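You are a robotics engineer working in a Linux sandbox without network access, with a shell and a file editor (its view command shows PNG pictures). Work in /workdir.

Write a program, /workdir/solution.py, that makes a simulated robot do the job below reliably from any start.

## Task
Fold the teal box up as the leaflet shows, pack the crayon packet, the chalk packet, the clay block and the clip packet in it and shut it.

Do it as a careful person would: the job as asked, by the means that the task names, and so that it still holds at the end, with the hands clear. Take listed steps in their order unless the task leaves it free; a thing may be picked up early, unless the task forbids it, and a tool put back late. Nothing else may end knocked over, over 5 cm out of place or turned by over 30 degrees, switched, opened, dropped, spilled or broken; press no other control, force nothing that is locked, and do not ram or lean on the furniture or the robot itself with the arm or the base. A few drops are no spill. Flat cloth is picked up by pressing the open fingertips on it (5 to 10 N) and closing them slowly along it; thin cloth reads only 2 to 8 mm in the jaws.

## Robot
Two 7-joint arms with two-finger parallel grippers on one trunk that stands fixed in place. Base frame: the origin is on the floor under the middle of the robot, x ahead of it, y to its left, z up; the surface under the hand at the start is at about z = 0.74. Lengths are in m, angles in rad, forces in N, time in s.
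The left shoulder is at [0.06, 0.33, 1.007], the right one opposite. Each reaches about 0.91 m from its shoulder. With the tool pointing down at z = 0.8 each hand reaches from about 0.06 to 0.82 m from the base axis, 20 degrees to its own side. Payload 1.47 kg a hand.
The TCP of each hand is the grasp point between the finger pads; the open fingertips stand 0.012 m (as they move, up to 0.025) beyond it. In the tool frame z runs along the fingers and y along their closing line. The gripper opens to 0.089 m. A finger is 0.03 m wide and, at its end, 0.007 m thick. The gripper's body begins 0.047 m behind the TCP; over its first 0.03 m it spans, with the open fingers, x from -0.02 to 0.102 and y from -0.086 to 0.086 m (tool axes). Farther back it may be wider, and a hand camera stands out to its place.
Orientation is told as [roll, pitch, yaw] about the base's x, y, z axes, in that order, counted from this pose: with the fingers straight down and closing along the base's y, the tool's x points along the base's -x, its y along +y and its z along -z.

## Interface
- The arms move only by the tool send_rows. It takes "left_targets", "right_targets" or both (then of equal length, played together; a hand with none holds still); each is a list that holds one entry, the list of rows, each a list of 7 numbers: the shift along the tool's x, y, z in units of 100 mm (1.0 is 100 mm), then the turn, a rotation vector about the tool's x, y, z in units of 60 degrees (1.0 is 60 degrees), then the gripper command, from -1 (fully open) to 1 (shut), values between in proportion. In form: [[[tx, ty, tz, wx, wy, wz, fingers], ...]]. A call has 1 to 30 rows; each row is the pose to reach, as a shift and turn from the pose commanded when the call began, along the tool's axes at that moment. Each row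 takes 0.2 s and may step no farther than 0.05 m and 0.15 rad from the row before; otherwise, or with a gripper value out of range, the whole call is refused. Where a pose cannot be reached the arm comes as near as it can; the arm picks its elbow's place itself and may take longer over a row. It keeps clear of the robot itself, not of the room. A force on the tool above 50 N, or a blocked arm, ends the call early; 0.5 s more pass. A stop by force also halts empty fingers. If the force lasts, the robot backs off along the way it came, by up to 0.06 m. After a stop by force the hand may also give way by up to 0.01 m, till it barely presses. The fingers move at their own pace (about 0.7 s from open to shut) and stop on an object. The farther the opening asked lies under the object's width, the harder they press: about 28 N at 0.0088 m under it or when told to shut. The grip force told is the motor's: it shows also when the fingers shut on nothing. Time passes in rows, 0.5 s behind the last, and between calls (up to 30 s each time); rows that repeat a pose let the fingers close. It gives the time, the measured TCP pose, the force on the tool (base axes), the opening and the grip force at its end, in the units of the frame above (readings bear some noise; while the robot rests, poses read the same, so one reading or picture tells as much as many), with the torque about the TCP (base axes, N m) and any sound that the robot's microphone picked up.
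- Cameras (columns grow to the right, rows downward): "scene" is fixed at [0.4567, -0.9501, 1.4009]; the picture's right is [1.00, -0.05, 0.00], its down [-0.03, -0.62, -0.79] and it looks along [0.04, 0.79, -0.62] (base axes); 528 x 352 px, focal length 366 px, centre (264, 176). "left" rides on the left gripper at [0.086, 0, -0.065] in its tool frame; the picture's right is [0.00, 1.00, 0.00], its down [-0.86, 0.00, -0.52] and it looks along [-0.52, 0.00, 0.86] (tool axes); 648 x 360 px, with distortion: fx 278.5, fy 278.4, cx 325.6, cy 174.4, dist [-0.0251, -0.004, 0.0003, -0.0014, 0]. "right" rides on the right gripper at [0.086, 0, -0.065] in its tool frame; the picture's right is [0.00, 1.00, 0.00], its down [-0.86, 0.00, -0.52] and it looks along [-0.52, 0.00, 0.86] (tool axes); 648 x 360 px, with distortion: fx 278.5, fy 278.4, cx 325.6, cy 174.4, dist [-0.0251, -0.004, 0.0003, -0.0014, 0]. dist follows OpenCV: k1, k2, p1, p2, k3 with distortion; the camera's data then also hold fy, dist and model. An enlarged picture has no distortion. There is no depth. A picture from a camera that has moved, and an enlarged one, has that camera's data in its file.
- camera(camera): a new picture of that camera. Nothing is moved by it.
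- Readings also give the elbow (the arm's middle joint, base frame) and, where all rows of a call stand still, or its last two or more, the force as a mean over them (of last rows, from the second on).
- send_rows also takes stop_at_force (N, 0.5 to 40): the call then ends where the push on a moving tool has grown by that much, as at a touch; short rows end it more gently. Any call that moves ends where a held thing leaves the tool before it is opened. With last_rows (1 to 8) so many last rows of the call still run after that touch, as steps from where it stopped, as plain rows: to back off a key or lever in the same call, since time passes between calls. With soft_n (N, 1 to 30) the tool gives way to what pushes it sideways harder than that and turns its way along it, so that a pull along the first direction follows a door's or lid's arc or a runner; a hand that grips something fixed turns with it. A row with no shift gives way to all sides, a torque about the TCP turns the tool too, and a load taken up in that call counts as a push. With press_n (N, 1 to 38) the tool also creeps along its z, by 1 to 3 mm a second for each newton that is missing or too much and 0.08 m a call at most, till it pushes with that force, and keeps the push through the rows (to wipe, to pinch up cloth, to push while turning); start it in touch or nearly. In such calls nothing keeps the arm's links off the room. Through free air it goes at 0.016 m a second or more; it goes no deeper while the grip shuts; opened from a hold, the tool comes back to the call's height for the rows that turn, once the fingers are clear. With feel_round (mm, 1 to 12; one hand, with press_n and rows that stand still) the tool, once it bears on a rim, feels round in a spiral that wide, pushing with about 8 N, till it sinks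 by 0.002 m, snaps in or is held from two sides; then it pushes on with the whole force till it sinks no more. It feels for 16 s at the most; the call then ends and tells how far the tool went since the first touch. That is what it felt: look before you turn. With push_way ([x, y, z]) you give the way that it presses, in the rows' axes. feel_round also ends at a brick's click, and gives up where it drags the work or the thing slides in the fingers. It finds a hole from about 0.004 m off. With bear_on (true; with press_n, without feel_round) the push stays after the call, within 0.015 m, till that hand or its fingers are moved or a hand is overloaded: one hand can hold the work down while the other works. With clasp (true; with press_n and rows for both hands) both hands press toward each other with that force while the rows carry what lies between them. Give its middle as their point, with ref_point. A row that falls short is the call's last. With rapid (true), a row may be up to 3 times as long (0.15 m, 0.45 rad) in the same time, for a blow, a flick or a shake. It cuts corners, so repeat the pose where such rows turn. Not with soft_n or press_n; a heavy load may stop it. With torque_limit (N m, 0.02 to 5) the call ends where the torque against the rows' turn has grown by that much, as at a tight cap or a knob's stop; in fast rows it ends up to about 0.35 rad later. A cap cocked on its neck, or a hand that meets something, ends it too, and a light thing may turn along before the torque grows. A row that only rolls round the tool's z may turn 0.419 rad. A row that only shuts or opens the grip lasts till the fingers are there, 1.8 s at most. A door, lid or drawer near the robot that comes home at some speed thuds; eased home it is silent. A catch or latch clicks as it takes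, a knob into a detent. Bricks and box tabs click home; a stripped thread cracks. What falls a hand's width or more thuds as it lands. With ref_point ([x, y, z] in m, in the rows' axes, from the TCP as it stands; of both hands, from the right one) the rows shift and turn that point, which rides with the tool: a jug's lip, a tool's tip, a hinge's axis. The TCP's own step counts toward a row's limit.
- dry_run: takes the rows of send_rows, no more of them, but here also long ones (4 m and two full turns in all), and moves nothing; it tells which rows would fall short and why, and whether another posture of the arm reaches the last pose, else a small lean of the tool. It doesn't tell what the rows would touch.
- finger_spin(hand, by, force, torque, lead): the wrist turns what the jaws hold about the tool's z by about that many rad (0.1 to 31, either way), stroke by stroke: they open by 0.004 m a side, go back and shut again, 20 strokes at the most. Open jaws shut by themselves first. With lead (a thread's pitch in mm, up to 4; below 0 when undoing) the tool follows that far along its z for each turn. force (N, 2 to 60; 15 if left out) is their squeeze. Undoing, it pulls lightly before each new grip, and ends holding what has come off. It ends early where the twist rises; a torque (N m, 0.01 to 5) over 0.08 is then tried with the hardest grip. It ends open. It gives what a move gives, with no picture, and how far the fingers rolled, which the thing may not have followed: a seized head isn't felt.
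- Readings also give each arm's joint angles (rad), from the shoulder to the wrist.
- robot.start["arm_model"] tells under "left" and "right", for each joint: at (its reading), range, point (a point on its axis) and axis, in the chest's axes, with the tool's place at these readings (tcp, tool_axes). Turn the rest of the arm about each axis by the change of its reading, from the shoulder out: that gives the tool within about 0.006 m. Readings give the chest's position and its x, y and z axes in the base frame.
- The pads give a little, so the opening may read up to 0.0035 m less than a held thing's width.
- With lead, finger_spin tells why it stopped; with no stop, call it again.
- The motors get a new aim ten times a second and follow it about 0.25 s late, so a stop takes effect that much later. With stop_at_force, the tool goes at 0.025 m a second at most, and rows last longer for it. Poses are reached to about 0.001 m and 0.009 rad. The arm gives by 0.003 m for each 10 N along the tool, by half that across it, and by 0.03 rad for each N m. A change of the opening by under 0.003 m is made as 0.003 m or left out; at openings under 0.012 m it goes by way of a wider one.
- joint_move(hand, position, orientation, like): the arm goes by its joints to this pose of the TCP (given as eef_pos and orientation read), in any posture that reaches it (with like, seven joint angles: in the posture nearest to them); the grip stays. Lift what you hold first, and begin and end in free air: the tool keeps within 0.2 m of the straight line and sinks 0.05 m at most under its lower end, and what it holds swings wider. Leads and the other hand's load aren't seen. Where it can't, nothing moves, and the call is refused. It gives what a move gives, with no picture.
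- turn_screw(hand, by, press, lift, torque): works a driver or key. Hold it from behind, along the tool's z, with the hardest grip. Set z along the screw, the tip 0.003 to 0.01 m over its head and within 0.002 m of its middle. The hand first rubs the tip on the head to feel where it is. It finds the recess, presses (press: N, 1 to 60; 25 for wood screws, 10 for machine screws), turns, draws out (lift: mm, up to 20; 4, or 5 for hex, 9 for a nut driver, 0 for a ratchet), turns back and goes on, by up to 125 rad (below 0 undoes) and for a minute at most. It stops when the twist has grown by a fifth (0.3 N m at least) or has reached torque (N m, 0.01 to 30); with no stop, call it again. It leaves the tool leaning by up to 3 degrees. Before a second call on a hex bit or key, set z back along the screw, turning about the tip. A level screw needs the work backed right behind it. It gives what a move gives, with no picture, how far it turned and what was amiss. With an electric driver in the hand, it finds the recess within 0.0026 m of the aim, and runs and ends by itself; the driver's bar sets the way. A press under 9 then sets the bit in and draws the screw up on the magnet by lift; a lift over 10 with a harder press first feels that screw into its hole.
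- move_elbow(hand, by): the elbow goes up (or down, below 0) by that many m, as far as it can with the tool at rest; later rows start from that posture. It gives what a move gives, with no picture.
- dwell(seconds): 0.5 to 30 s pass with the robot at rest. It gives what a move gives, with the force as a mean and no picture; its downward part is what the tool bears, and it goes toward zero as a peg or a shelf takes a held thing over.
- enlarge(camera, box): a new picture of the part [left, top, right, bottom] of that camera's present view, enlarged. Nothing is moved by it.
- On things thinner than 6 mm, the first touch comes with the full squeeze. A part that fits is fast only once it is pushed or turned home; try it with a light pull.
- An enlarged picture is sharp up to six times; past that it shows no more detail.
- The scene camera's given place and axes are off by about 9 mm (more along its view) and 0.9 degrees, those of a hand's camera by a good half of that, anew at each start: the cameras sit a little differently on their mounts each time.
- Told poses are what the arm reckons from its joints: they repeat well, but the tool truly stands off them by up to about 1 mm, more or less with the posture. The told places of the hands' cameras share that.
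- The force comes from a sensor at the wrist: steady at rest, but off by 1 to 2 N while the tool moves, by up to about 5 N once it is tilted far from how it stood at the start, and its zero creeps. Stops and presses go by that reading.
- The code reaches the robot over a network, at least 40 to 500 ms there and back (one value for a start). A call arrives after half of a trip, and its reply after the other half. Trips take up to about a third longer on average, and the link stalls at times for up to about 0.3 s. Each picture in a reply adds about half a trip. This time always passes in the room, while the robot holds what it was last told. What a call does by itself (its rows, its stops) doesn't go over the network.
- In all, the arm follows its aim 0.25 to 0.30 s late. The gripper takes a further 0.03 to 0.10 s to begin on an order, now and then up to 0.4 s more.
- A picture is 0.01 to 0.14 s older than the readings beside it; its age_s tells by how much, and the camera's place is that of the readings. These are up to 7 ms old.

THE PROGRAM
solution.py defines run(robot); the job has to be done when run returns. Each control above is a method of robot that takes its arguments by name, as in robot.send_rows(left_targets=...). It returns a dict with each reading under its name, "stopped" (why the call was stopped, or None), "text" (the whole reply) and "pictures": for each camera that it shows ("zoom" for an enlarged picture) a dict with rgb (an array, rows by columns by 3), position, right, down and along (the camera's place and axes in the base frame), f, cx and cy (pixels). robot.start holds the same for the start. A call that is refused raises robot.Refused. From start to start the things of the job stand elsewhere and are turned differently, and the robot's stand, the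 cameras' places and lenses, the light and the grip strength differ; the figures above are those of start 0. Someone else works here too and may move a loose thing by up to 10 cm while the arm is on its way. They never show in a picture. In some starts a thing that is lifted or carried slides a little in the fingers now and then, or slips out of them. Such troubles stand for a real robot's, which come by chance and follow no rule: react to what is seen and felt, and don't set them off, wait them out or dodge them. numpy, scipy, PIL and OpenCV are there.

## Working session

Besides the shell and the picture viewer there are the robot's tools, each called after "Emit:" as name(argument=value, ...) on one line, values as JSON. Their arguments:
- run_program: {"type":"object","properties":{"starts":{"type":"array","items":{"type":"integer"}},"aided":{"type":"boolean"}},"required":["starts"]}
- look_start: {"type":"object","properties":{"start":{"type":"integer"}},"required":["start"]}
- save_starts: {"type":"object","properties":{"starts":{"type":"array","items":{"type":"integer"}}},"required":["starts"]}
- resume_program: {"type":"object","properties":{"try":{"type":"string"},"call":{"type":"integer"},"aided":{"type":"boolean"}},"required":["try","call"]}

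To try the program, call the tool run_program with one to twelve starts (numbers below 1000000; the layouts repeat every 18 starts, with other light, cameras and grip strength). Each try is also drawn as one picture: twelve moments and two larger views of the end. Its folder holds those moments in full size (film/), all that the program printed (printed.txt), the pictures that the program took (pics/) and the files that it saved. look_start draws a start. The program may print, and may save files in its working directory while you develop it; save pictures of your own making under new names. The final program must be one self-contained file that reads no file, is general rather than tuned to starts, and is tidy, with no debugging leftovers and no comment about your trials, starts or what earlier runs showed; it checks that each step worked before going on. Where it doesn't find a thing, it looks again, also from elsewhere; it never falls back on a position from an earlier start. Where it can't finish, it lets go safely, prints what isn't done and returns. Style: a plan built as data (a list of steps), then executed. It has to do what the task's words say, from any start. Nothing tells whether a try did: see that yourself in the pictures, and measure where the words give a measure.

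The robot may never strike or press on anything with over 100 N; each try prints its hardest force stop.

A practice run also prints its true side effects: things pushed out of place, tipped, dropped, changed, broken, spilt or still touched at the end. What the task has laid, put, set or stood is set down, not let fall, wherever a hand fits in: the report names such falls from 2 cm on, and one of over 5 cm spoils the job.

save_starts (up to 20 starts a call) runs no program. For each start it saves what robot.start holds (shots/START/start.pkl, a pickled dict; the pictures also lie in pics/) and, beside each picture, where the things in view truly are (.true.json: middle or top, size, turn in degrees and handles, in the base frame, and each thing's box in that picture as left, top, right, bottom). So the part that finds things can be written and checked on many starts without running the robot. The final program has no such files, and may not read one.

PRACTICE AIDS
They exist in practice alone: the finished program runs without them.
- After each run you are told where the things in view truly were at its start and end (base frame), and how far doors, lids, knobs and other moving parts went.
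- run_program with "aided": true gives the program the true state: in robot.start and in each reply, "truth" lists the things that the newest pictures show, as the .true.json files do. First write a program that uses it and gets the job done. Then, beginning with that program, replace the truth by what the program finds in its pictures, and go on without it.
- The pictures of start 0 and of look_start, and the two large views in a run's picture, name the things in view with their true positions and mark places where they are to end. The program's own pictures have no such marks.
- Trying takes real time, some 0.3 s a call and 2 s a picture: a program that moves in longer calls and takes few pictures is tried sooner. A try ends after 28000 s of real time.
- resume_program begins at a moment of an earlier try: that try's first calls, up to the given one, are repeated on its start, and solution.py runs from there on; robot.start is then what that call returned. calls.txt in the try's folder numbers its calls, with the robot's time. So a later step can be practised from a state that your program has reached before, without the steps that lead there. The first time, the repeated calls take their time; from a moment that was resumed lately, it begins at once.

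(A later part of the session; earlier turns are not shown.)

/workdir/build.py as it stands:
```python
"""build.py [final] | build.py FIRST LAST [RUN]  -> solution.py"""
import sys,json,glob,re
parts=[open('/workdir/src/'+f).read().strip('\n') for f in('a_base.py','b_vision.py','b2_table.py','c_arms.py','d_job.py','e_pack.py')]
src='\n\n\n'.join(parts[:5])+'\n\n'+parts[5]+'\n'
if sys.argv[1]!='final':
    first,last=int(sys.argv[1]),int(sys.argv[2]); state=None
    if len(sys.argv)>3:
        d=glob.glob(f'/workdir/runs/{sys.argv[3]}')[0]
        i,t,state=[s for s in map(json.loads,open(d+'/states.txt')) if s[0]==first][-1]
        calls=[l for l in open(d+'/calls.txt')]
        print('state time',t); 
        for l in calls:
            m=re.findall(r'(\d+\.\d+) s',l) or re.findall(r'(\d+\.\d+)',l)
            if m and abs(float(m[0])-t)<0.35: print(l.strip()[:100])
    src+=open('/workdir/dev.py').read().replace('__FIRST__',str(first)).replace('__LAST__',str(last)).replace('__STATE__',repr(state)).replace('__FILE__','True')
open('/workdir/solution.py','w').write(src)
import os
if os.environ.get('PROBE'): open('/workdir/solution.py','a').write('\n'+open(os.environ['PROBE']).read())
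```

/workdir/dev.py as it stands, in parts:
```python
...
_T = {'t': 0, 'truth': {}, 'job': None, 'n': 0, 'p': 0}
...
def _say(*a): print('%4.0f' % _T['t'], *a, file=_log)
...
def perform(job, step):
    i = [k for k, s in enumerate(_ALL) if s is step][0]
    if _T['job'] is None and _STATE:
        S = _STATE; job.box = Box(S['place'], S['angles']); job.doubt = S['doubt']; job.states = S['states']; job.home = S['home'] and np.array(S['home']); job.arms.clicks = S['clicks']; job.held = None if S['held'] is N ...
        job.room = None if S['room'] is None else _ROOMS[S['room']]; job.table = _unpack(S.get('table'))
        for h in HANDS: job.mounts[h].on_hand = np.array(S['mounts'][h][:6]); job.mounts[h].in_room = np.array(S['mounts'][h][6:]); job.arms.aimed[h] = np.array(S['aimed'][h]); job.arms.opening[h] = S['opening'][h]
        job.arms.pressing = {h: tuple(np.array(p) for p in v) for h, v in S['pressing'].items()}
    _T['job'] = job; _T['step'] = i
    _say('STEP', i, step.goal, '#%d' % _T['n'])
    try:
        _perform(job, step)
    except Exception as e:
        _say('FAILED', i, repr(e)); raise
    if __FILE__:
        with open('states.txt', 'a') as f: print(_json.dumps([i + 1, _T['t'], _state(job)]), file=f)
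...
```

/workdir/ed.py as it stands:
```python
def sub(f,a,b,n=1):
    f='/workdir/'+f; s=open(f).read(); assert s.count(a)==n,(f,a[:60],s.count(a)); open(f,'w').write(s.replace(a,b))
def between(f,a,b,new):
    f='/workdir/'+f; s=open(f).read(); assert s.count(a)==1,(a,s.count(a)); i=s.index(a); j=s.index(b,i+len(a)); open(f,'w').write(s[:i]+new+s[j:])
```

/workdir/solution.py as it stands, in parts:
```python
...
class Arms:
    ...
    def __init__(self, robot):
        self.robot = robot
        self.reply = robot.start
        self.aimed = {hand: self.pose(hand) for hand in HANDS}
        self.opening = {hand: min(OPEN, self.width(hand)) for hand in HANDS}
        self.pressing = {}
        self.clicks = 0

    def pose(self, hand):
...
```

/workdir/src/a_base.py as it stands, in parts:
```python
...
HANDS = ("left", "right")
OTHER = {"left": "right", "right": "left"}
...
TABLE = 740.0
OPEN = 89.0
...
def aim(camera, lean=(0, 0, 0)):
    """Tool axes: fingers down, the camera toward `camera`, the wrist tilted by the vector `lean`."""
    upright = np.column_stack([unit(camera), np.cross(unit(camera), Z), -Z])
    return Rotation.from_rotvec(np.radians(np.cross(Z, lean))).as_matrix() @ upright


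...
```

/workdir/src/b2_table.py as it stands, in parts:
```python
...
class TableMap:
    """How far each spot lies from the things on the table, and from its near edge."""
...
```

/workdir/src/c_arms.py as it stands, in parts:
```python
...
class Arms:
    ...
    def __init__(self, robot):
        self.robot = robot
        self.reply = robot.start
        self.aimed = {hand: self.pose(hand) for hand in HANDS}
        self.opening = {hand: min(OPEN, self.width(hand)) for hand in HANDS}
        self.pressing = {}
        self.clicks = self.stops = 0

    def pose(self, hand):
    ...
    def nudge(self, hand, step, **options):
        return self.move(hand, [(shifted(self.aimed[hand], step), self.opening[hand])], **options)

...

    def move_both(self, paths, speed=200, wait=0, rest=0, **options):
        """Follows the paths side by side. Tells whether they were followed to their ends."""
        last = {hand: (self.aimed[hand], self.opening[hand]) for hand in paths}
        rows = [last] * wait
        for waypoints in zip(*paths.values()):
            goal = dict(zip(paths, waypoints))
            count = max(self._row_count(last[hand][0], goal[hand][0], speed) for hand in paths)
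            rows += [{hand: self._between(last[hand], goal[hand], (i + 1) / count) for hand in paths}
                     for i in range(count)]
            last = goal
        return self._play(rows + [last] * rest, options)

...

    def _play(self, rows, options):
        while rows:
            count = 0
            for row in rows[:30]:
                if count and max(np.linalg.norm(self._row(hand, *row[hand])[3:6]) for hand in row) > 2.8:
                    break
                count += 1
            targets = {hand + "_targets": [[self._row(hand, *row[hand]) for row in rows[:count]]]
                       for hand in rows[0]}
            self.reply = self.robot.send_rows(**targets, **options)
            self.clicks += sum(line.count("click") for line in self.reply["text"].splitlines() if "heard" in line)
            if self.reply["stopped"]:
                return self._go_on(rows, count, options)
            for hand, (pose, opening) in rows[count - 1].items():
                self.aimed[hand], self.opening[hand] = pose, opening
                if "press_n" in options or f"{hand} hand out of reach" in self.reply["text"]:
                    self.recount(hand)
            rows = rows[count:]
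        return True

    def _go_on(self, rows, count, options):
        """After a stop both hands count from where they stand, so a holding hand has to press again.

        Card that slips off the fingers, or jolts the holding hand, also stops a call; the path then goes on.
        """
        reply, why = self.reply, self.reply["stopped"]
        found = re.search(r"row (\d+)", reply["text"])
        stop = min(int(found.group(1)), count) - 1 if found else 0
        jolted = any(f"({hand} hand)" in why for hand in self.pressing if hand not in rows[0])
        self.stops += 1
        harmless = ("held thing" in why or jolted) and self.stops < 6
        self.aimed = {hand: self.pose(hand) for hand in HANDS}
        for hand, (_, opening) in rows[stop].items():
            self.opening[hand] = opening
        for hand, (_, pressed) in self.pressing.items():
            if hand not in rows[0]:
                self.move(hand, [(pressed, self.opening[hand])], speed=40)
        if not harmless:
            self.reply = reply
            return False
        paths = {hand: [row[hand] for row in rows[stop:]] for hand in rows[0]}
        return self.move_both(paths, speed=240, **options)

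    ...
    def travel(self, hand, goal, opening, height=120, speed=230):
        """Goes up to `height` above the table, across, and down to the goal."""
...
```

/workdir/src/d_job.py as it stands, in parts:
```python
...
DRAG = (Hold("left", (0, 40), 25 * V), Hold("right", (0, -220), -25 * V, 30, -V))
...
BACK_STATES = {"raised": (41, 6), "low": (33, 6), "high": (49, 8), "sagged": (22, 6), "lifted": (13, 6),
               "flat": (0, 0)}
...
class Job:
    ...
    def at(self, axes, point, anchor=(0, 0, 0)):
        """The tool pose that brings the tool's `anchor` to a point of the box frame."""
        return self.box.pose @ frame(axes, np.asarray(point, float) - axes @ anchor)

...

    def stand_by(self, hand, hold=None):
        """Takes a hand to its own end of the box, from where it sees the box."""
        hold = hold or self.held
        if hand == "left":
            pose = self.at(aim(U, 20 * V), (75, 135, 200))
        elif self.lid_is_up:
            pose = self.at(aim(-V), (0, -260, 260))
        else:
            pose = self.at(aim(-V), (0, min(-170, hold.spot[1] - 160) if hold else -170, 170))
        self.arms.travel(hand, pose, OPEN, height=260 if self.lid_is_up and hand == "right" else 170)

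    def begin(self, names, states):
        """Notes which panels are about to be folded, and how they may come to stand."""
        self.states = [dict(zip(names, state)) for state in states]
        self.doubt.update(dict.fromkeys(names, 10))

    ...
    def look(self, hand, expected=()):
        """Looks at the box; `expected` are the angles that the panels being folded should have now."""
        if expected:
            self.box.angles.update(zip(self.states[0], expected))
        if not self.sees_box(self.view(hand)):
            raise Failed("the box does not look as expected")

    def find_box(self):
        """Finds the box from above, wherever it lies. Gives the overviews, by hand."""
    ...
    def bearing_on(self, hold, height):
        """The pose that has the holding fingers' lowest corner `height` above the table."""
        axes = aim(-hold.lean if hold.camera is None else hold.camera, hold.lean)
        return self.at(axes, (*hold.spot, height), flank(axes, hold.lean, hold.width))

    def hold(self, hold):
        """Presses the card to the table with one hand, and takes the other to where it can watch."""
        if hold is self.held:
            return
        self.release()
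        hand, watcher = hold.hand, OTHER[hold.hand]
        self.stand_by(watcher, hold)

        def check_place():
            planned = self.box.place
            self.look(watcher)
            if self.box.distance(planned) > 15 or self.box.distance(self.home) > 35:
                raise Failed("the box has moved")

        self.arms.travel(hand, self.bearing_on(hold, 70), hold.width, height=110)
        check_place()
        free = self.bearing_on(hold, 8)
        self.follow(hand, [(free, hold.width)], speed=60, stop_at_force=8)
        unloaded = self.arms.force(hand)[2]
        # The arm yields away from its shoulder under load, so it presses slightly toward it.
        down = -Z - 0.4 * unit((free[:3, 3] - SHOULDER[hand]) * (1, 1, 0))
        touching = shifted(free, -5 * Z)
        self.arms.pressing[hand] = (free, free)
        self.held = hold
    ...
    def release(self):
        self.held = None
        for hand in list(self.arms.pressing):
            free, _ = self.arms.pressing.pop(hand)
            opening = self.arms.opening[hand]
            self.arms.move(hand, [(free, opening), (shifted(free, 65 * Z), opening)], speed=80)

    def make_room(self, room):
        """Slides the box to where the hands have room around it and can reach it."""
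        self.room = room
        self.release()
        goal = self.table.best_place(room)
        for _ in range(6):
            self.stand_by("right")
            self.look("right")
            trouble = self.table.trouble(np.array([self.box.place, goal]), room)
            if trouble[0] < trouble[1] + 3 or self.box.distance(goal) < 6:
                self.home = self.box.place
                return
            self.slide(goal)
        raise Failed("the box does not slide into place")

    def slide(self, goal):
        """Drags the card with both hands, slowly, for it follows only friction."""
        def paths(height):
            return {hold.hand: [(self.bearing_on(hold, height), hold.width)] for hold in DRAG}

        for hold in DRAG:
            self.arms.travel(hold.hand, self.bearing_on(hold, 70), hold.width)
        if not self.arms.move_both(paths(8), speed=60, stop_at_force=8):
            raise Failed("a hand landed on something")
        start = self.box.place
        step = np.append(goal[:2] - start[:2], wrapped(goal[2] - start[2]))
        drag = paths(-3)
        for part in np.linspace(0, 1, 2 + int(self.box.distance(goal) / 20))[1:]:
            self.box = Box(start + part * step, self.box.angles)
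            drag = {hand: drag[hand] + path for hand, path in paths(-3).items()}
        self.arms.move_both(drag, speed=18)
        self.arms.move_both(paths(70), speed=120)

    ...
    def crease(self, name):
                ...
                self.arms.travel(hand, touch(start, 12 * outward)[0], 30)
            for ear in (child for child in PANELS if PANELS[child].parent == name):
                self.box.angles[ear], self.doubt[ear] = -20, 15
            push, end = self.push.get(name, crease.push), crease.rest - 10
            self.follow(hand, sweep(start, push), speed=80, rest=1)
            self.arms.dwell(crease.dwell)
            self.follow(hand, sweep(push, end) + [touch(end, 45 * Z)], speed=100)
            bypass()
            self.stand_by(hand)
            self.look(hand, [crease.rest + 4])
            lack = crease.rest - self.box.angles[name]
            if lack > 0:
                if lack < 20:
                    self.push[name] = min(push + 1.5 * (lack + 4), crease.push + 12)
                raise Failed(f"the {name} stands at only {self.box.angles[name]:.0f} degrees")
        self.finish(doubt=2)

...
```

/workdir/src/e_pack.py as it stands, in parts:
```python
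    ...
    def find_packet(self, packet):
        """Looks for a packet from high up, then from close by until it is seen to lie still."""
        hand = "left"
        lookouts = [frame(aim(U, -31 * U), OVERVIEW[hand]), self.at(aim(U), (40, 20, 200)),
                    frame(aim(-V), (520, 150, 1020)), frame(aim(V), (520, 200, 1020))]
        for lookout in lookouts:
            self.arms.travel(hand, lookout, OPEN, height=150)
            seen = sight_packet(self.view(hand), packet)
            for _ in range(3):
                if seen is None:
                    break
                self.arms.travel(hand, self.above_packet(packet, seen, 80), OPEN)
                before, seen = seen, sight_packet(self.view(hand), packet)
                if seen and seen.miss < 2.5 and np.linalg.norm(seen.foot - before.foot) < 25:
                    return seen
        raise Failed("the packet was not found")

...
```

```bash
cd /workdir && python3 - <<'E'
from ed import *
f='src/c_arms.py'
sub(f,"        self.clicks = self.stops = 0\n","        self.clicks = 0\n")
sub(f,"def move_both(self, paths, speed=200, wait=0, rest=0, **options):","def move_both(self, paths, speed=200, wait=0, rest=0, chances=5, **options):")
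sub(f,"return self._play(rows + [last] * rest, options)","return self._play(rows + [last] * rest, chances, options)")
sub(f,"def _play(self, rows, options):","def _play(self, rows, chances, options):")
sub(f,"return self._go_on(rows, count, options)","return self._go_on(rows, count, chances, options)")
sub(f,"def _go_on(self, rows, count, options):","def _go_on(self, rows, count, chances, options):")
sub(f,'''        self.stops += 1
        harmless = ("held thing" in why or jolted) and self.stops < 6
''','')
sub(f,"        if not harmless:\n",'''        if not chances or not (jolted or "held thing" in why):\n''')
sub(f,"return self.move_both(paths, speed=240, **options)","return self.move_both(paths, speed=240, chances=chances - 1, **options)")
sub('dev.py',"""    _say('STEP', i, step.goal, '#%d' % _T['n'])
""","""    _say('STEP', i, step.goal, '#%d' % _T['n'])
    if job.table is None and i >= 10:
        job.release(); job.table = TableMap(job.find_box().values())
""")
E
sed -n 70,115p src/c_arms.py; python3 build.py 8 16 044_start9
```

```text
            count = 0
            for row in rows[:30]:
                if count and max(np.linalg.norm(self._row(hand, *row[hand])[3:6]) for hand in row) > 2.8:
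                    break
                count += 1
            targets = {hand + "_targets": [[self._row(hand, *row[hand]) for row in rows[:count]]]
                       for hand in rows[0]}
            self.reply = self.robot.send_rows(**targets, **options)
            self.clicks += sum(line.count("click") for line in self.reply["text"].splitlines() if "heard" in line)
            if self.reply["stopped"]:
                return self._go_on(rows, count, chances, options)
            for hand, (pose, opening) in rows[count - 1].items():
                self.aimed[hand], self.opening[hand] = pose, opening
                if "press_n" in options or f"{hand} hand out of reach" in self.reply["text"]:
                    self.recount(hand)
            rows = rows[count:]
        return True

    def _go_on(self, rows, count, chances, options):
        """After a stop both hands count from where they stand, so a holding hand has to press again.

        Card that slips off the fingers, or jolts the holding hand, also stops a call; the path then goes on.
        """
        reply, why = self.reply, self.reply["stopped"]
        found = re.search(r"row (\d+)", reply["text"])
        stop = min(int(found.group(1)), count) - 1 if found else 0
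        jolted = any(f"({hand} hand)" in why for hand in self.pressing if hand not in rows[0])
        self.aimed = {hand: self.pose(hand) for hand in HANDS}
        for hand, (_, opening) in rows[stop].items():
            self.opening[hand] = opening
        for hand, (_, pressed) in self.pressing.items():
            if hand not in rows[0]:
                self.move(hand, [(pressed, self.opening[hand])], speed=40)
        if not chances or not (jolted or "held thing" in why):
            self.reply = reply
            return False
        paths = {hand: [row[hand] for row in rows[stop:]] for hand in rows[0]}
        return self.move_both(paths, speed=240, chances=chances - 1, **options)

    def _swing(self, hand, goal):
        """The turn about the vertical to the goal's bearing that keeps the last joint in range."""
        start = self.aimed[hand]
        swing = unaim(goal[:3, :3])[0] - unaim(start[:3, :3])[0]
        arm_swing = bearing(goal[:3, 3] - SHOULDER[hand]) - bearing(start[:3, 3] - SHOULDER[hand])
        joint = np.degrees(self.reply[hand + "_joint angles"][6])
        sense = 1 if hand == "left" else -1
state time 291.0
134 291.0 s send_rows
135 291.2 s camera
```

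Emit:
resume_program(try="044_start9", call=134, aided=true)

```text
start 9: the program ran to its end; ended at 612 s after 170 calls; force stops 3, the hardest at 57 N; side effects: none; picture: runs/047_start9/film.png
truly, at the start (base frame, m): teal box middle [0.515, -0.069, 0.741], turned 179.0 degrees; crayon packet middle [0.727, 0.292, 0.757], turned 118.0 degrees; teal box inside top [0.515, -0.071, 0.743], turned 179.0 degrees; chalk packet middle [0.686, 0.371, 0.759], turned 118.0 degrees; clay block middle [0.612, 0.231, 0.758], turned 118.0 degrees; clip packet middle [0.57, 0.311, 0.758], turned 118.0 degrees; teal box back wall middle [0.512, -0.182, 0.741], turned to -0.0 degrees (shut 90.0, open 0.0); teal box right side middle [0.387, -0.066, 0.741], turned to 0.0 degrees (shut 90.0, open 0.0); teal box right back ear middle [0.384, -0.178, 0.741], turned to 0.0 degrees (shut 90.0, open 0.0); teal box front wall middle [0.518, 0.044, 0.741], turned to -0.0 degrees (shut 90.0, open 0.0); teal box left side middle [0.643, -0.072, 0.741], turned to 0.0 degrees (shut 90.0, open 0.0); teal box left back ear middle [0.64, -0.185, 0.741], turned to 0.0 degrees (shut 90.0, open 0.0); teal box wall top middle [0.519, 0.074, 0.741], turned to -0.0 degrees (shut 90.0, open 0.0); order board middle [0.649, 0.301, 0.744], turned 118.0 degrees; teal box right front ear middle [0.39, 0.047, 0.741], turned to -0.0 degrees (shut 90.0, open 0.0); teal box lid middle [0.509, -0.29, 0.741], turned to 0.0 degrees (shut 90.0, open 0.0)
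truly, at the end (base frame, m): teal box middle [0.523, -0.066, 0.741], turned 179.0 degrees; crayon packet middle [0.727, 0.292, 0.757], turned 118.0 degrees; teal box inside top [0.523, -0.067, 0.743], turned 179.0 degrees; clay block middle [0.612, 0.231, 0.758], turned 118.0 degrees; clip packet middle [0.57, 0.311, 0.758], turned 118.0 degrees; teal box lid flap middle [0.519, -0.324, 0.891], turned to 60.4 degrees (shut 90.0, open 0.0); teal box wall top middle [0.524, 0.018, 0.795], turned to 87.3 degrees (shut 90.0, open 0.0); teal box left front ear middle [0.597, 0.017, 0.768], turned to 89.6 degrees (shut 90.0, open 0.0); teal box lid middle [0.52, -0.261, 0.821], turned to 1.3 degrees (shut 90.0, open 0.0); teal box front wall middle [0.524, 0.021, 0.768], turned to 89.5 degrees (shut 90.0, open 0.0); teal box inner wall middle [0.524, 0.014, 0.769], turned to 91.9 degrees (shut 90.0, open 0.0); teal box right lid wing middle [0.424, -0.25, 0.839], turned to 91.3 degrees (shut 90.0, open 0.0); teal box left lid wing middle [0.617, -0.253, 0.839], turned to 90.3 degrees (shut 90.0, open 0.0); teal box left side middle [0.625, -0.067, 0.768], turned to 89.1 degrees (shut 90.0, open 0.0); teal box right front ear middle [0.451, 0.019, 0.768], turned to 89.6 degrees (shut 90.0, open 0.0); teal box left back ear middle [0.594, -0.151, 0.768], turned to 87.6 degrees (shut 90.0, open 0.0)
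truly, parts that move: teal box back wall turns from 90 (shut) to 0 (open) degrees: -0 at the start, -0.1 to 90.5 on the way, 90.5 at the end; teal box right side turns from 90 (shut) to 0 (open) degrees: 0 at the start, 0 to 90.5 on the way, 89.1 at the end; teal box right back ear turns from 90 (shut) to 0 (open) degrees: 0 at the start, 0 to 87.5 on the way, 87.5 at the end; teal box front wall turns from 90 (shut) to 0 (open) degrees: -0 at the start, -0 to 90.5 on the way, 89.5 at the end; teal box left side turns from 90 (shut) to 0 (open) degrees: 0 at the start, 0 to 90.5 on the way, 89.1 at the end; teal box left back ear turns from 90 (shut) to 0 (open) degrees: 0 at the start, 0 to 87.7 on the way, 87.6 at the end; teal box wall top turns from 90 (shut) to 0 (open) degrees: -0 at the start, -0.3 to 97.8 on the way, 87.3 at the end; teal box right front ear turns from 90 (shut) to 0 (open) degrees: -0 at the start, -0 to 91.8 on the way, 89.6 at the end
Could not slide the box within reach: the right hand met something on its way
Could not slide the box within reach: the right hand met something on its way
Could not slide the box within reach: the right hand met something on its way
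The box is folded, packed and shut.
```

```bash
cd /workdir && cut -c1-170 runs/047_start9/log.txt
```

```text
 291 STEP 8 fold the front wall up #0
 293    release:851 l 84.4 179.1 81.3 w10.1 F 1 1 0   lfe88 lbe88 rbe87 ls85 rfe87
 298  LOOK #1 523.2 -67.0 -1.6 | 2.2 0.0 0.4 | e0.26 n212 m0 
 302    hold:830 r 0.1 -41.5 14.1 w29.7 F 0 0 0   rs87
 303    hold:837 r 0.8 -41.3 9.6 w30.1 F -2 -0 14 off9  
 305    hold:840 r 0.7 -41.2 9.4 w31.1 F -3 1 28 off18  
 305  LOOK #2 523.6 -66.8 -1.6 | 2.6 0.2 0.4 | e0.26 n197 m0 
 308    prise:894 l -0.8 184.7 2.7 w36.0 F -3 2 8 off4  
 309    prise:897 l -1.1 178.4 2.7 w36.0 F -2 3 1   
 314    prise:899 l -1.1 142.2 54.9 w35.7 F -0 1 -1   wt14
 316    prise:903 l -1.2 185.0 29.8 w35.7 F -0 1 -0   
 320    raise_front:1009 l 1.0 134.3 45.7 w36.4 F -1 5 1   iw13 wt43 fw12
 322    raise_front:1010 l 0.4 144.7 31.9 w3.2 F 1 -3 0   iw18 wt48 fw8
 327    raise_front:1013 l 0.2 89.6 81.2 w3.2 F -2 4 -6 off3  iw-2 wt10 fw82 rfe89
 329    raise_front:1014 l 0.5 119.4 70.8 w30.1 F 0 1 -0   iw6 wt24 fw47 rfe87
 330    raise_front:1015 l -0.2 119.2 116.1 w30.1 F 0 1 -0   fw40
 332  LOOK #3 523.8 -69.5 -1.5 | 0.8 -0.5 0.5 | e0.61 n170 m0 fw39/40 iw5/5
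 332 STEP 9 roll the inner wall down #21
 336    roll_front:1033 l 1.7 152.5 64.1 w0.0 F -2 5 6 off4  iw15 wt48 fw18
 342    roll_front:1034 l 1.2 73.0 5.6 w31.8 F 1 -2 1   lfe92 iw57 wt98 fw90 ls90 rfe92 rs90
 344    roll_front:1040 l 1.1 74.6 5.1 w27.3 F 1 -3 1   lfe90 iw64 rfe90
 346    roll_front:1040 l 1.0 77.4 5.4 w21.7 F 2 -4 -1 off4  iw84 wt82
 347    roll_front:1040 l 0.8 83.4 6.3 w9.1 F -0 1 1   iw109 wt71 ls88
 348    roll_front:1043 l 1.5 82.5 13.9 w30.4 F 0 1 -1   iw102 wt77
 350    roll_front:1044 l 1.5 83.2 80.0 w30.4 F -0 1 -1   
 352  LOOK #4 523.8 -68.6 -1.3 | 0.8 0.4 0.7 | e0.60 n149 m0 rs91/89 wt85/78 iw94/101
 358     >> heard: click, click
 358    roll_front:1051 l 1.6 81.2 57.0 w60.9 F -2 2 7 off5  iw98 wt81
 360    roll_front:1051 l 3.2 80.3 56.0 w61.2 F -3 3 15 off10  iw92 wt87
 362     >> held thing in row 3 (left hand): 
 363    _go_on:605 r 0.2 -41.5 9.3 w31.5 F -3 -2 30 off18  
 364    _go_on:610 l -0.6 81.6 86.8 w59.5 F 0 1 -1   
 364    roll_front:1054 l -0.6 81.6 86.8 w59.5 F 0 1 -1   
 367  LOOK #5 523.7 -69.0 -1.2 | 0.7 -0.0 0.8 | e0.58 n151 m0 
 367 STEP 10 slide the lid clear #39
 369     >> held thing in row 4 (right hand):
 370    _go_on:610 r -1.0 -39.8 78.9 w29.7 F -0 -0 0   
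 370    release:851 r -1.0 -39.8 78.9 w29.7 F -0 -0 0   
 378  LOOK #7 523.4 -68.2 -1.7 | 0.4 0.8 0.3 | e0.60 n257 m0 
 383  LOOK #8 524.2 -69.4 -1.8 | 1.2 -0.4 0.2 | e0.60 n165 m0 
 383 STEP 11 fold the left wing #47
 388  LOOK #9 525.0 -71.4 -1.8 | 2.0 -2.4 0.2 | e0.67 n130 m0 
 392    hold:830 l -45.0 -198.0 14.5 w30.1 F -0 1 0   
 393    hold:837 l -44.8 -198.3 9.6 w30.1 F 1 -0 7 off9  
 396    hold:840 l -45.8 -198.4 9.3 w31.1 F -0 1 27 off29  
 396  LOOK #10 524.9 -71.6 -1.7 | 1.9 -2.6 0.3 | e0.72 n124 m0 
 401    prise:894 r 125.4 -215.0 2.9 w44.4 F 0 0 4 off4  
 402    prise:897 r 118.5 -215.2 3.6 w45.1 F 5 0 0   
 406    prise:899 r 95.6 -215.8 31.3 w44.4 F 0 0 1   lw17
 407    prise:903 r 124.4 -215.6 22.6 w44.4 F 0 0 0   
 410    crease:942 r 133.8 -261.5 7.9 w29.7 F 0 0 0   
 413    crease:948 r 58.3 -261.2 17.5 w30.1 F 2 -0 5 off6  lw152
 422    crease:950 r 91.3 -261.7 79.2 w29.7 F 0 0 1   lw90
 426  LOOK #11 524.6 -72.0 -2.0 | 1.6 -2.0 0.0 | e0.80 n126 m0 lw90/90
 426 STEP 12 slide the box within reach #68
 428     >> held thing in row 5 (left hand): 
 429    _go_on:610 l -43.6 -197.8 78.6 w28.7 F -0 1 0   
 429    release:851 l -43.6 -197.8 78.6 w28.7 F -0 1 0   
 431     >> right hand out of reach, approached as far as the arm can: row 6 (row 6: the arm would meet the other arm; short by 0.026 m and 0.0 rad) | stopped in 
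 431 FAILED 12 Failed('the right hand met something on its way')
 433    let_go:1246 l -37.5 -187.7 76.1 w34.7 F 1 1 -1 off4  
 433    let_go:1247 l -36.6 -186.9 94.0 w34.7 F 0 5 -4 off6  
 435    let_go:1246 r 4.1 -255.6 160.4 w88.9 F 0 -4 3   
 436    let_go:1247 r 4.1 -255.6 160.4 w88.9 F 0 -4 3   
 437     >> left hand out of reach, approached as far as the arm can: row 3 (row 3: the arm would meet the other arm; short by 0.034 m and 0.0 rad)
 438     >> stopped in row 3 (left hand): the force on the tool passed its limit at 50 N (the readings are from after the stop); the commanded pose is now the mea
 440    let_go:1246 l -37.4 -193.6 207.0 w40.9 F 0 1 -0   
 441    let_go:1247 l -37.4 -193.6 207.0 w40.9 F 0 1 -0   
 442    let_go:1246 r 3.2 -257.1 211.2 w88.9 F 0 0 1 off6  
 443    let_go:1247 r 3.2 -257.1 211.2 w88.9 F 0 0 1 off6  
 444     >> left hand out of reach, approached as far as the arm can: row 2 (row 2: the arm would meet the other arm; short by 0.028 m and 0.0 rad)
 446     >> stopped in row 10 (left hand): the force on the tool passed its limit at 57 N (the readings are from after the stop) (hand on the other arm); the comm
 448    let_go:1246 l -59.0 -197.4 273.5 w46.9 F -0 1 0   
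 449    let_go:1247 l -58.9 -197.4 273.5 w46.9 F -1 1 0   
 451    let_go:1246 r -11.4 -222.8 312.8 w88.9 F 1 0 0   
 452    let_go:1247 r -11.3 -223.0 312.5 w88.9 F 2 0 0   
 456    travel:633 l -51.0 301.5 347.1 w88.9 F -0 1 -0 off8  
 459    travel:633 r -54.5 -158.8 334.9 w88.9 F 0 0 0 off5  
 460  LOOK #15 523.5 -68.2 -2.0 | 1.5 0.8 -0.0 | e0.61 n247 m0 
 464    travel:633 r 5.3 -172.5 160.1 w88.9 F 0 0 0 off6  
 466  LOOK #16 524.1 -69.1 -2.1 | 2.1 -0.1 -0.1 | e0.58 n164 m0 
 466 STEP 12 slide the box within reach #99
 468  LOOK #17 524.4 -68.6 -2.1 | 2.4 0.4 -0.1 | e0.58 n163 m0 
 468 STEP 13 fold the right wing #101
 470    travel:633 r 0.9 -345.9 161.0 w88.9 F 0 1 0 off3  
 475  LOOK #18 524.9 -71.4 -2.1 | 2.9 -2.4 -0.1 | e0.75 n127 m0 
 478    hold:830 l 50.9 -197.7 13.8 w29.7 F 0 1 -1   
 480    hold:837 l 50.6 -197.5 9.8 w30.1 F 1 -0 7 off9  
 482    hold:840 l 49.7 -197.4 9.4 w30.8 F 1 -3 25 off28  
 482  LOOK #19 525.2 -71.5 -2.1 | 2.2 -2.5 -0.1 | e0.84 n120 m0 
 484    travel:633 r -144.7 -306.1 102.0 w44.4 F 0 0 0 off5  
 487    travel:633 r -121.4 -216.1 13.4 w44.4 F 1 1 0 off3  
 489    prise:894 r -123.8 -215.7 3.9 w45.8 F -6 -4 18 off4  
 490    prise:897 r -118.9 -215.3 4.1 w45.8 F -7 -0 9   
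 495    prise:899 r -105.6 -216.1 30.5 w45.5 F -12 -1 3   rw37
 496    prise:903 r -126.1 -215.7 22.6 w43.7 F 0 0 1 off7  rw13
 497    crease:942 r -130.2 -262.6 7.1 w30.1 F 0 0 0   
 501    crease:948 r -51.8 -261.4 18.1 w30.1 F -1 2 5 off5  rw155
 510    crease:950 r -89.8 -261.7 79.9 w30.1 F 0 0 1   rw91
 514    travel:633 r -0.2 -344.0 163.0 w88.9 F 0 0 0 off5  
 515  LOOK #20 526.4 -70.5 -1.0 | 3.4 -2.5 -0.0 | e0.99 n112 m0 rw91/91
 515 STEP 14 fold the flap #127
 517     >> held thing in row 5 (left hand): 
 518    _go_on:610 l 44.7 -200.0 78.7 w29.7 F 0 1 -1   
 518    release:851 l 44.7 -200.0 78.7 w29.7 F 0 1 -1   
 524  LOOK #21 524.9 -70.1 -1.2 | 2.9 -2.1 -0.2 | e0.76 n131 m0 
 528    hold:830 l -0.8 -179.4 8.0 w0.0 F -0 1 -1   
 530    hold:837 l -0.2 -180.1 4.0 w0.0 F -0 2 9 off9  
 531    hold:840 l -0.3 -180.0 3.5 w0.0 F 1 1 21 off23  
 531  LOOK #22 525.0 -70.5 -1.1 | 2.0 -2.5 -0.1 | e0.79 n129 m0 
 536    prise:894 r -0.5 -331.3 2.9 w44.8 F -2 -0 6 off4  
 538    prise:897 r -0.2 -323.3 3.4 w44.8 F -0 -1 2   
 542    prise:899 r -0.6 -306.4 34.9 w45.8 F -1 -9 4   f46
 543    prise:903 r -1.0 -328.0 23.0 w44.4 F 0 0 0 off6  f19
 544    crease:942 r 0.3 -334.1 9.4 w30.1 F 0 1 1   
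 547    crease:948 r 0.9 -276.5 35.2 w30.4 F -0 -3 4 off3  f107
 554    crease:950 r 0.3 -314.5 68.9 w30.1 F -0 0 0   f60
 558  LOOK #23 525.2 -67.7 -1.1 | 2.2 -1.7 -0.1 | e0.95 n76 m0 
 558 STEP 15 fold the back wall up #147
 560    release:851 l -0.8 -182.6 73.1 w0.0 F 0 1 -1   
 562     >> right hand out of reach, approached as far as the arm can: row 4 (row 4: the arm would meet the other arm; short by 0.02 m and 0.0 rad)
 566  LOOK #24 524.5 -66.6 -1.2 | 1.5 -0.6 -0.2 | e0.66 n145 m0 
 569    hold:830 l 0.0 16.8 13.5 w39.9 F 0 1 -1   
 571    hold:837 l 0.3 16.9 8.7 w40.3 F -0 3 11 off9  
 572    hold:840 l -0.5 16.3 8.2 w41.6 F -2 2 26 off20  
 572  LOOK #25 524.6 -66.5 -1.2 | 1.6 -0.5 -0.2 | e0.67 n138 m0 
 576    travel:633 r -0.5 -317.1 59.2 w45.5 F 0 0 1 off6  
 579    raise_back:1084 r -0.6 -308.2 18.4 w45.5 F 0 0 0   
 581    raise_back:1085 r -0.9 -308.8 17.5 w2.8 F 0 -1 1   f70
 586    raise_back:1088 r -1.8 -175.9 203.8 w3.2 F -2 -0 -1   l11 bw54 f67
 589    raise_back:1089 r -0.8 -268.9 128.2 w49.7 F 0 0 0   l-1 f61
 590    raise_back:1090 r -1.0 -260.7 174.1 w49.7 F 0 0 0   
 601    raise_back:1094 r -1.0 -65.9 178.3 w49.7 F -0 -1 0   l15 bw90
 604    raise_back:1095 r -0.9 -283.0 106.8 w49.7 F -0 1 0   l1
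 605     >> held thing in row 4 (left hand): 
 606    _go_on:610 l -0.7 16.7 78.6 w39.9 F 0 1 -2   
 606    release:851 l -0.7 16.7 78.6 w39.9 F 0 1 -2   
 612  LOOK #26 523.6 -66.5 -0.9 | 0.6 -0.5 0.1 | e0.67 n132 m0 rs91/89 bw34/90 l4/1
```

View /workdir/runs/047_start9/film.png

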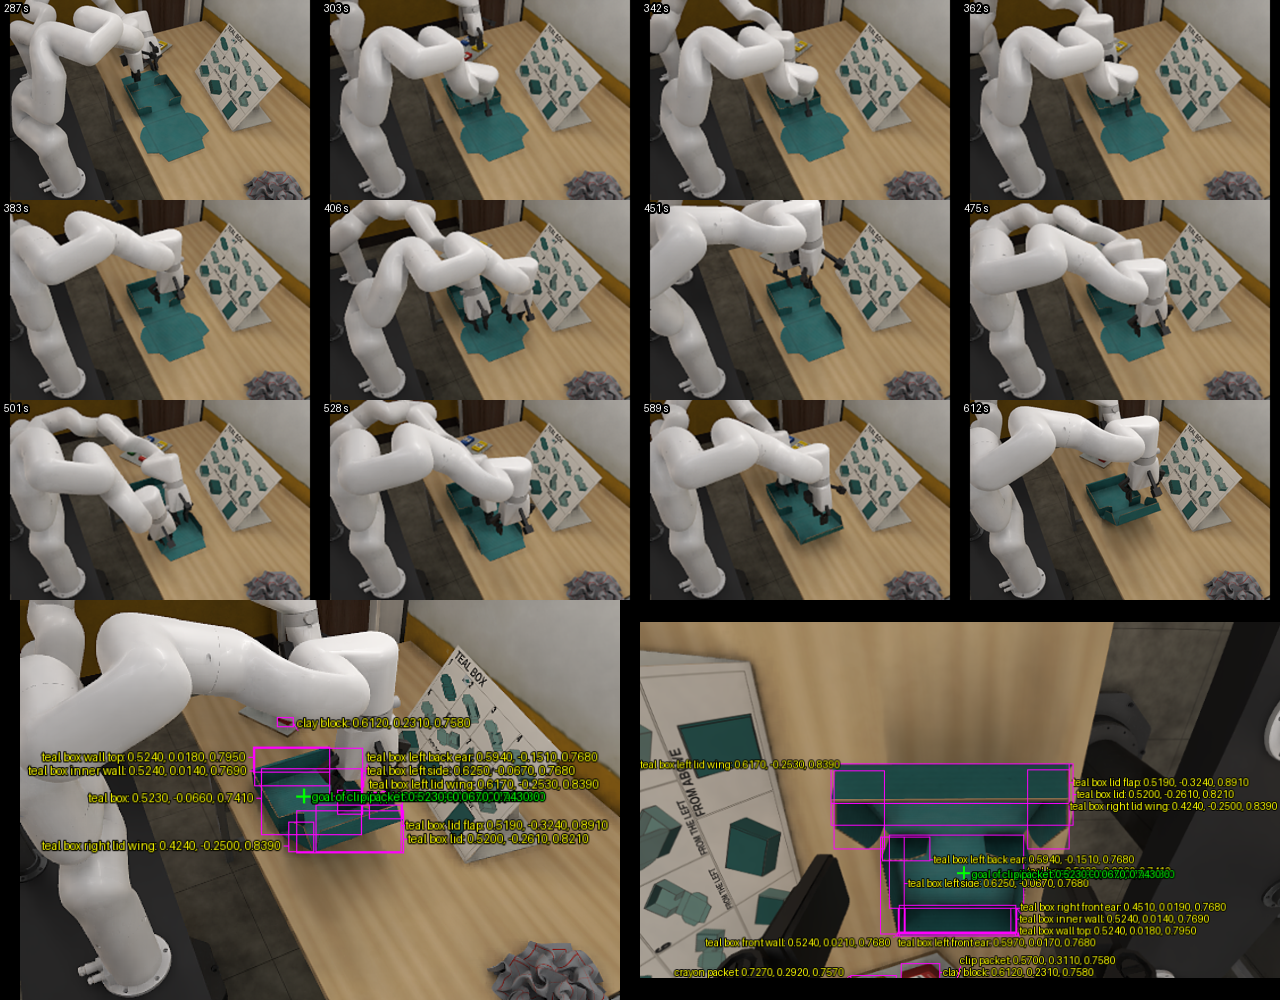

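```bash
cd /workdir && python3 - <<'E'
from ed import *
f='src/d_job.py'
between(f,'    def stand_by(self, hand, hold=None):','    def begin(self','''    def lookout(self, hand, hold=None):
        """A pose at the hand's own end of the box, from where it sees the box."""
        hold = hold or self.held
        if hand == "left":
            return self.at(aim(U, 20 * V), (75, 135, 200))
        if self.lid_is_up:
            return self.at(aim(-V), (0, -260, 260))
        return self.at(aim(-V), (0, min(-170, hold.spot[1] - 160) if hold else -170, 170))

    def stand_by(self, *hands):
        self.station({hand: (self.lookout(hand), OPEN) for hand in hands})

    def station(self, goals):
        """Takes the hands to their poses and openings; the one that makes way for the other goes first."""
        def leeway(hand):
            return np.linalg.norm(goals[hand][0][:2, 3] - self.arms.aimed[OTHER[hand]][:2, 3])

        for hand in sorted(goals, key=leeway, reverse=True):
            height = min(goals[hand][0][2, 3] - TABLE, 260 if hand == "right" else 170)
            self.arms.travel(hand, *goals[hand], height=max(height, 110))

''')
sub(f,'''        self.stand_by(watcher, hold)

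        def check_place():''','''
        def check_place():''')
sub(f,'''        self.arms.travel(hand, self.bearing_on(hold, 70), hold.width, height=110)
        check_place()''','''        self.station({watcher: (self.lookout(watcher, hold), OPEN), hand: (self.bearing_on(hold, 70), hold.width)})
        check_place()''')
sub(f,'''            self.stand_by("right")
            self.look("right")
            trouble''','''            self.stand_by(*HANDS)
            self.look("right")
            trouble''')
sub(f,'''        for hold in DRAG:
            self.arms.travel(hold.hand, self.bearing_on(hold, 70), hold.width)
''','''        self.station({hand: path[0] for hand, path in paths(70).items()})
''')
sub(f,'''        self.stand_by(hand)
        self.stand_by("left")
        self.look("left", BACK_STATES["raised"])''','''        self.stand_by(*HANDS)
        self.look("left", BACK_STATES["raised"])''')
f='src/e_pack.py'
sub(f,'''            self.stand_by("right")
            self.stand_by("left")
''','''            self.stand_by(*HANDS)
''')
sub(f,'''        self.release()

    def recover(self):''','''        self.release()
        self.arms.nudge("left", 100 * V + max(0, TABLE + 120 - self.arms.aimed["left"][2, 3]) * Z, speed=100)

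    def recover(self):''')
sub(f,"lookouts = [frame","vantages = [frame"); sub(f,"for lookout in lookouts:\n            self.arms.travel(hand, lookout,","for vantage in vantages:\n            self.arms.travel(hand, vantage,")
E
python3 build.py 16 21 047_start9
```

```text
state time 612.2
303 612.2 s send_rows
304 612.3 s camera
```

Emit:
resume_program(try="047_start9", call=303, aided=true)

```text
start 9: the program ran to its end; ended at 763 s after 85 calls; force stops 3, the hardest at 57 N; side effects: none; picture: runs/048_start9/film.png
truly, at the start (base frame, m): teal box middle [0.515, -0.069, 0.741], turned 179.0 degrees; crayon packet middle [0.727, 0.292, 0.757], turned 118.0 degrees; teal box inside top [0.515, -0.071, 0.743], turned 179.0 degrees; chalk packet middle [0.686, 0.371, 0.759], turned 118.0 degrees; clay block middle [0.612, 0.231, 0.758], turned 118.0 degrees; clip packet middle [0.57, 0.311, 0.758], turned 118.0 degrees; teal box back wall middle [0.512, -0.182, 0.741], turned to -0.0 degrees (shut 90.0, open 0.0); teal box right side middle [0.387, -0.066, 0.741], turned to 0.0 degrees (shut 90.0, open 0.0); teal box right back ear middle [0.384, -0.178, 0.741], turned to 0.0 degrees (shut 90.0, open 0.0); teal box front wall middle [0.518, 0.044, 0.741], turned to -0.0 degrees (shut 90.0, open 0.0); teal box left side middle [0.643, -0.072, 0.741], turned to 0.0 degrees (shut 90.0, open 0.0); teal box left back ear middle [0.64, -0.185, 0.741], turned to 0.0 degrees (shut 90.0, open 0.0); teal box wall top middle [0.519, 0.074, 0.741], turned to -0.0 degrees (shut 90.0, open 0.0); order board middle [0.649, 0.301, 0.744], turned 118.0 degrees; teal box right front ear middle [0.39, 0.047, 0.741], turned to -0.0 degrees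 (shut 90.0, open 0.0); teal box lid middle [0.509, -0.29, 0.741], turned to 0.0 degrees (shut 90.0, open 0.0)
truly, at the end (base frame, m): teal box wall top middle [0.524, 0.02, 0.795], turned to 87.3 degrees (shut 90.0, open 0.0); teal box front wall middle [0.524, 0.023, 0.768], turned to 89.5 degrees (shut 90.0, open 0.0); teal box inner wall middle [0.524, 0.016, 0.769], turned to 91.9 degrees (shut 90.0, open 0.0); teal box lid flap middle [0.524, 0.012, 0.767], turned to 86.0 degrees (shut 90.0, open 0.0); teal box lid middle [0.522, -0.07, 0.792], turned to 93.9 degrees (shut 90.0, open 0.0); teal box left lid wing middle [0.619, -0.069, 0.771], turned to 90.3 degrees (shut 90.0, open 0.0); teal box left side middle [0.624, -0.065, 0.768], turned to 89.6 degrees (shut 90.0, open 0.0); teal box right lid wing middle [0.426, -0.066, 0.771], turned to 91.2 degrees (shut 90.0, open 0.0); teal box right side middle [0.421, -0.062, 0.768], turned to 89.6 degrees (shut 90.0, open 0.0); teal box back wall middle [0.521, -0.151, 0.768], turned to 88.1 degrees (shut 90.0, open 0.0); order board middle [0.649, 0.301, 0.744], turned 118.0 degrees; box leaflet middle [0.867, -0.204, 0.873], turned -98.0 degrees
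truly, parts that move: teal box back wall turns from 90 (shut) to 0 (open) degrees: -0 at the start, -0.1 to 90.5 on the way, 88.1 at the end; teal box right side turns from 90 (shut) to 0 (open) degrees: 0 at the start, 0 to 90.5 on the way, 89.6 at the end; teal box right back ear turns from 90 (shut) to 0 (open) degrees: 0 at the start, 0 to 90.1 on the way, 89.5 at the end; teal box front wall turns from 90 (shut) to 0 (open) degrees: -0 at the start, -0 to 90.5 on the way, 89.5 at the end; teal box left side turns from 90 (shut) to 0 (open) degrees: 0 at the start, 0 to 90.5 on the way, 89.6 at the end; teal box left back ear turns from 90 (shut) to 0 (open) degrees: 0 at the start, 0 to 90.1 on the way, 89.5 at the end; teal box wall top turns from 90 (shut) to 0 (open) degrees: -0 at the start, -0.3 to 97.8 on the way, 87.3 at the end; teal box right front ear turns from 90 (shut) to 0 (open) degrees: -0 at the start, -0 to 91.8 on the way, 89.6 at the end
The box is folded, packed and shut.
```

```bash
cd /workdir && cut -c1-170 runs/048_start9/log.txt
```

```text
 612 STEP 16 pack the crayon packet #0
 614  SIGHT #1 crayo 730.5 292.0 749.0 y27 m0.7 | 3.5 0.0 0.0 -0.5
 618  SIGHT #2 crayo 729.1 291.2 749.0 y27 m0.8 | 2.1 -0.8 0.0 -0.5
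 621    pick:1145 l 199.3 361.3 13.7 w63.7 F 0 1 -1   f60 rw91 lw90 bw35 rbe88 lbe88 rs89 ls89 wt87 rfe90 fw90 iw92 lfe90
 622    pick:1149 l 199.3 361.3 11.2 w52.2 F 0 1 -1   
 626  BADLOOK #3 523.8 -69.5 -1.0 | 0.8 -3.5 0.0 | e3.69 n26 m3613 
 626  BADLOOK #3 517.3 -153.2 -10.5 | -5.7 -87.2 -9.5 | e29.56 n21 m3901 
 628  LOOK #4 524.0 -64.6 -0.8 | 1.0 1.4 0.2 | e0.70 n88 m0 
 628  SIGHT #4 crayo 607.8 -33.0 923.0 y179 m1.0 | 0.8 -1.0 -1.0 0.5
 630    pack:1191 l -36.1 31.8 75.6 w52.2 F 0 1 -2   
 632    set_down:1160 l -36.7 31.4 32.2 w52.2 F 0 1 -2   
 634     >> stopped in row 4 (left hand): the force on the tool changed by as much as was asked; the commanded pose now lies on the row's line, as far along as th
 634    set_down:1161 l -36.9 31.4 7.9 w52.2 F 0 1 -2  STOP 
 636    set_down:1162 l -36.6 31.1 9.3 w58.8 F 0 1 -2   
 638    set_down:1164 l -36.0 31.2 117.7 w88.9 F -0 1 -2   
 638  SIGHT #5 crayo 486.2 -31.6 743.0 y179 m1.1 | 0.2 -0.6 0.0 -0.1
 638 STEP 17 pack the chalk packet #17
 641  SIGHT #6 chalk 688.8 372.0 749.0 y27 m0.6 | 2.8 1.0 0.0 -1.0
 644  SIGHT #7 chalk 686.0 370.1 749.0 y27 m1.2 | -0.0 -0.9 0.0 -0.6
 647    pick:1145 l 156.3 437.1 13.0 w56.0 F 0 1 -2   
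 648    pick:1149 l 156.1 437.1 11.2 w44.1 F 0 1 -2   
 652  BADLOOK #8 523.4 -67.0 -0.9 | 0.4 -4.0 0.1 | e3.90 n20 m151 
 652  BADLOOK #8 524.1 -124.1 -12.6 | 1.1 -61.1 -11.6 | e4.54 n22 m2973 
 654  LOOK #9 523.4 -62.8 -0.8 | 0.4 0.2 0.2 | e0.70 n94 m0 
 654  SIGHT #9 chalk 610.5 -30.6 923.0 y179 m0.7 | 0.5 -0.6 -1.0 0.1
 656    pack:1191 l -42.6 -37.3 75.9 w44.1 F 0 1 -2   
 659    set_down:1160 l -42.9 -37.6 33.0 w44.1 F 0 1 -2   
 661     >> stopped in row 4 (left hand): the force on the tool changed by as much as was asked; the commanded pose now lies on the row's line, as far along as th
 661    set_down:1161 l -42.5 -38.8 5.1 w44.1 F -0 1 -1  STOP 
 662    set_down:1162 l -41.9 -37.8 6.1 w51.1 F -0 1 -1   
 664    set_down:1164 l -43.5 -37.2 118.9 w88.9 F -0 1 -2   
 664  SIGHT #10 chalk 480.7 -101.5 743.0 y179 m0.8 | -0.3 -0.5 0.0 0.3
 664 STEP 18 pack the clay block #34
 668  SIGHT #11 clay  614.8 231.8 749.0 y27 m0.5 | 2.8 0.8 0.0 -0.6
 670  SIGHT #12 clay  613.6 230.7 749.0 y27 m0.8 | 1.6 -0.3 0.0 -0.6
 674    pick:1145 l 86.4 294.7 14.1 w52.2 F 0 1 -2   
 675    pick:1149 l 86.4 294.6 12.5 w39.9 F 1 1 -2   
 678  BADLOOK #13 523.2 -67.0 -1.0 | 0.2 -4.0 0.0 | e4.12 n19 m156 
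 678  BADLOOK #13 524.2 -119.2 -11.6 | 1.2 -56.2 -10.6 | e4.19 n23 m3522 
 680  LOOK #14 523.6 -62.3 -0.8 | 0.6 0.7 0.2 | e0.68 n91 m0 
 680  SIGHT #14 clay  610.3 -29.4 923.0 y179 m0.9 | 2.3 -0.4 1.0 0.0
 682    pack:1191 l 42.7 -37.3 76.4 w39.9 F -0 0 -3   
 684    set_down:1160 l 42.1 -37.7 32.2 w39.9 F -0 1 -3   
 686     >> stopped in row 4 (left hand): the force on the tool changed by as much as was asked; the commanded pose now lies on the row's line, as far along as th
 686    set_down:1161 l 42.7 -38.3 6.6 w39.9 F 0 0 -1  STOP 
 688    set_down:1162 l 42.7 -38.3 7.5 w47.3 F 0 1 -2   
 690    set_down:1164 l 41.2 -37.7 119.5 w88.9 F 0 1 -2   
 690  SIGHT #15 clay  562.4 -101.7 743.0 y179 m0.9 | -2.6 -0.7 0.0 -0.1
 690 STEP 19 pack the clip packet #51
 693  SIGHT #16 clip  573.4 311.8 749.0 y28 m0.4 | 3.4 0.8 0.0 -0.5
 696  SIGHT #17 clip  571.1 309.9 749.0 y27 m1.1 | 1.1 -1.1 0.0 -0.7
 700    pick:1145 l 41.1 373.7 13.6 w51.4 F 0 1 -2   
 701    pick:1149 l 40.9 373.7 12.1 w39.9 F -0 1 -2   
 705  BADLOOK #18 523.5 -67.0 -0.9 | 0.5 -4.0 0.1 | e4.09 n25 m108 
 705  BADLOOK #18 522.8 -89.3 -3.8 | -0.2 -26.3 -2.8 | e2.91 n24 m1832 
 707  LOOK #19 523.5 -62.6 -0.8 | 0.5 0.4 0.2 | e0.70 n87 m0 
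 707  SIGHT #19 clip  611.9 -27.4 923.0 y179 m0.9 | 1.9 -0.4 0.0 0.0
 709    pack:1191 l 44.5 32.4 76.3 w39.9 F 0 1 -2   
 711    set_down:1160 l 44.6 32.7 33.2 w39.9 F 0 1 -3   
 713     >> stopped in row 4 (left hand): the force on the tool changed by as much as was asked; the commanded pose now lies on the row's line, as far along as th
 713    set_down:1161 l 45.1 32.5 6.1 w39.9 F -0 1 -1  STOP 
 715    set_down:1162 l 45.1 32.4 6.9 w46.9 F 0 1 -2   
 717    set_down:1164 l 45.2 30.9 119.8 w88.9 F 0 1 -2   
 717  SIGHT #20 clip  567.6 -30.8 743.0 y179 m1.5 | -2.4 -0.8 0.0 0.2
 717 STEP 20 shut the lid #68
 720  LOOK #21 523.3 -64.1 -0.9 | 0.3 -1.1 0.1 | e0.65 n124 m0 rs91/89
 726    shut:1219 l 0.0 101.5 11.4 w59.8 F 0 2 -1   
 736    shut:1221 r -0.8 -121.2 157.8 w88.6 F 0 -0 1   l8 bw87
 742    shut:1223 r -0.6 -48.8 66.7 w88.9 F 0 -2 2   l68 bw90 rbe90 lbe90
 744    shut:1224 l 0.2 112.4 95.2 w59.8 F 1 1 -2   
 746    shut:1225 l 0.1 80.9 75.6 w59.8 F -0 4 -0   f108 l70 bw88
 748    shut:1226 l 0.2 84.8 62.5 w59.8 F 1 4 -3   f105 l76
 748    shut:1226 r -0.2 -47.2 63.0 w89.2 F -1 -2 4 off3  
 749    shut:1229 l -0.6 123.8 63.2 w59.8 F 0 1 -2   f95
 750    shut:1230 r -1.1 -46.4 53.9 w88.9 F -0 -1 3   f92 l87
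 753    shut:1231 r -0.8 -46.1 47.6 w88.9 F -0 -0 4   f86 l94
 754    shut:1232 r -0.9 -54.2 106.5 w88.6 F 0 0 0   
 763  LOOK #22 523.0 -64.5 -1.2 | 1.0 -0.5 -0.2 | e0.92 n111 m0 rs93/90
```

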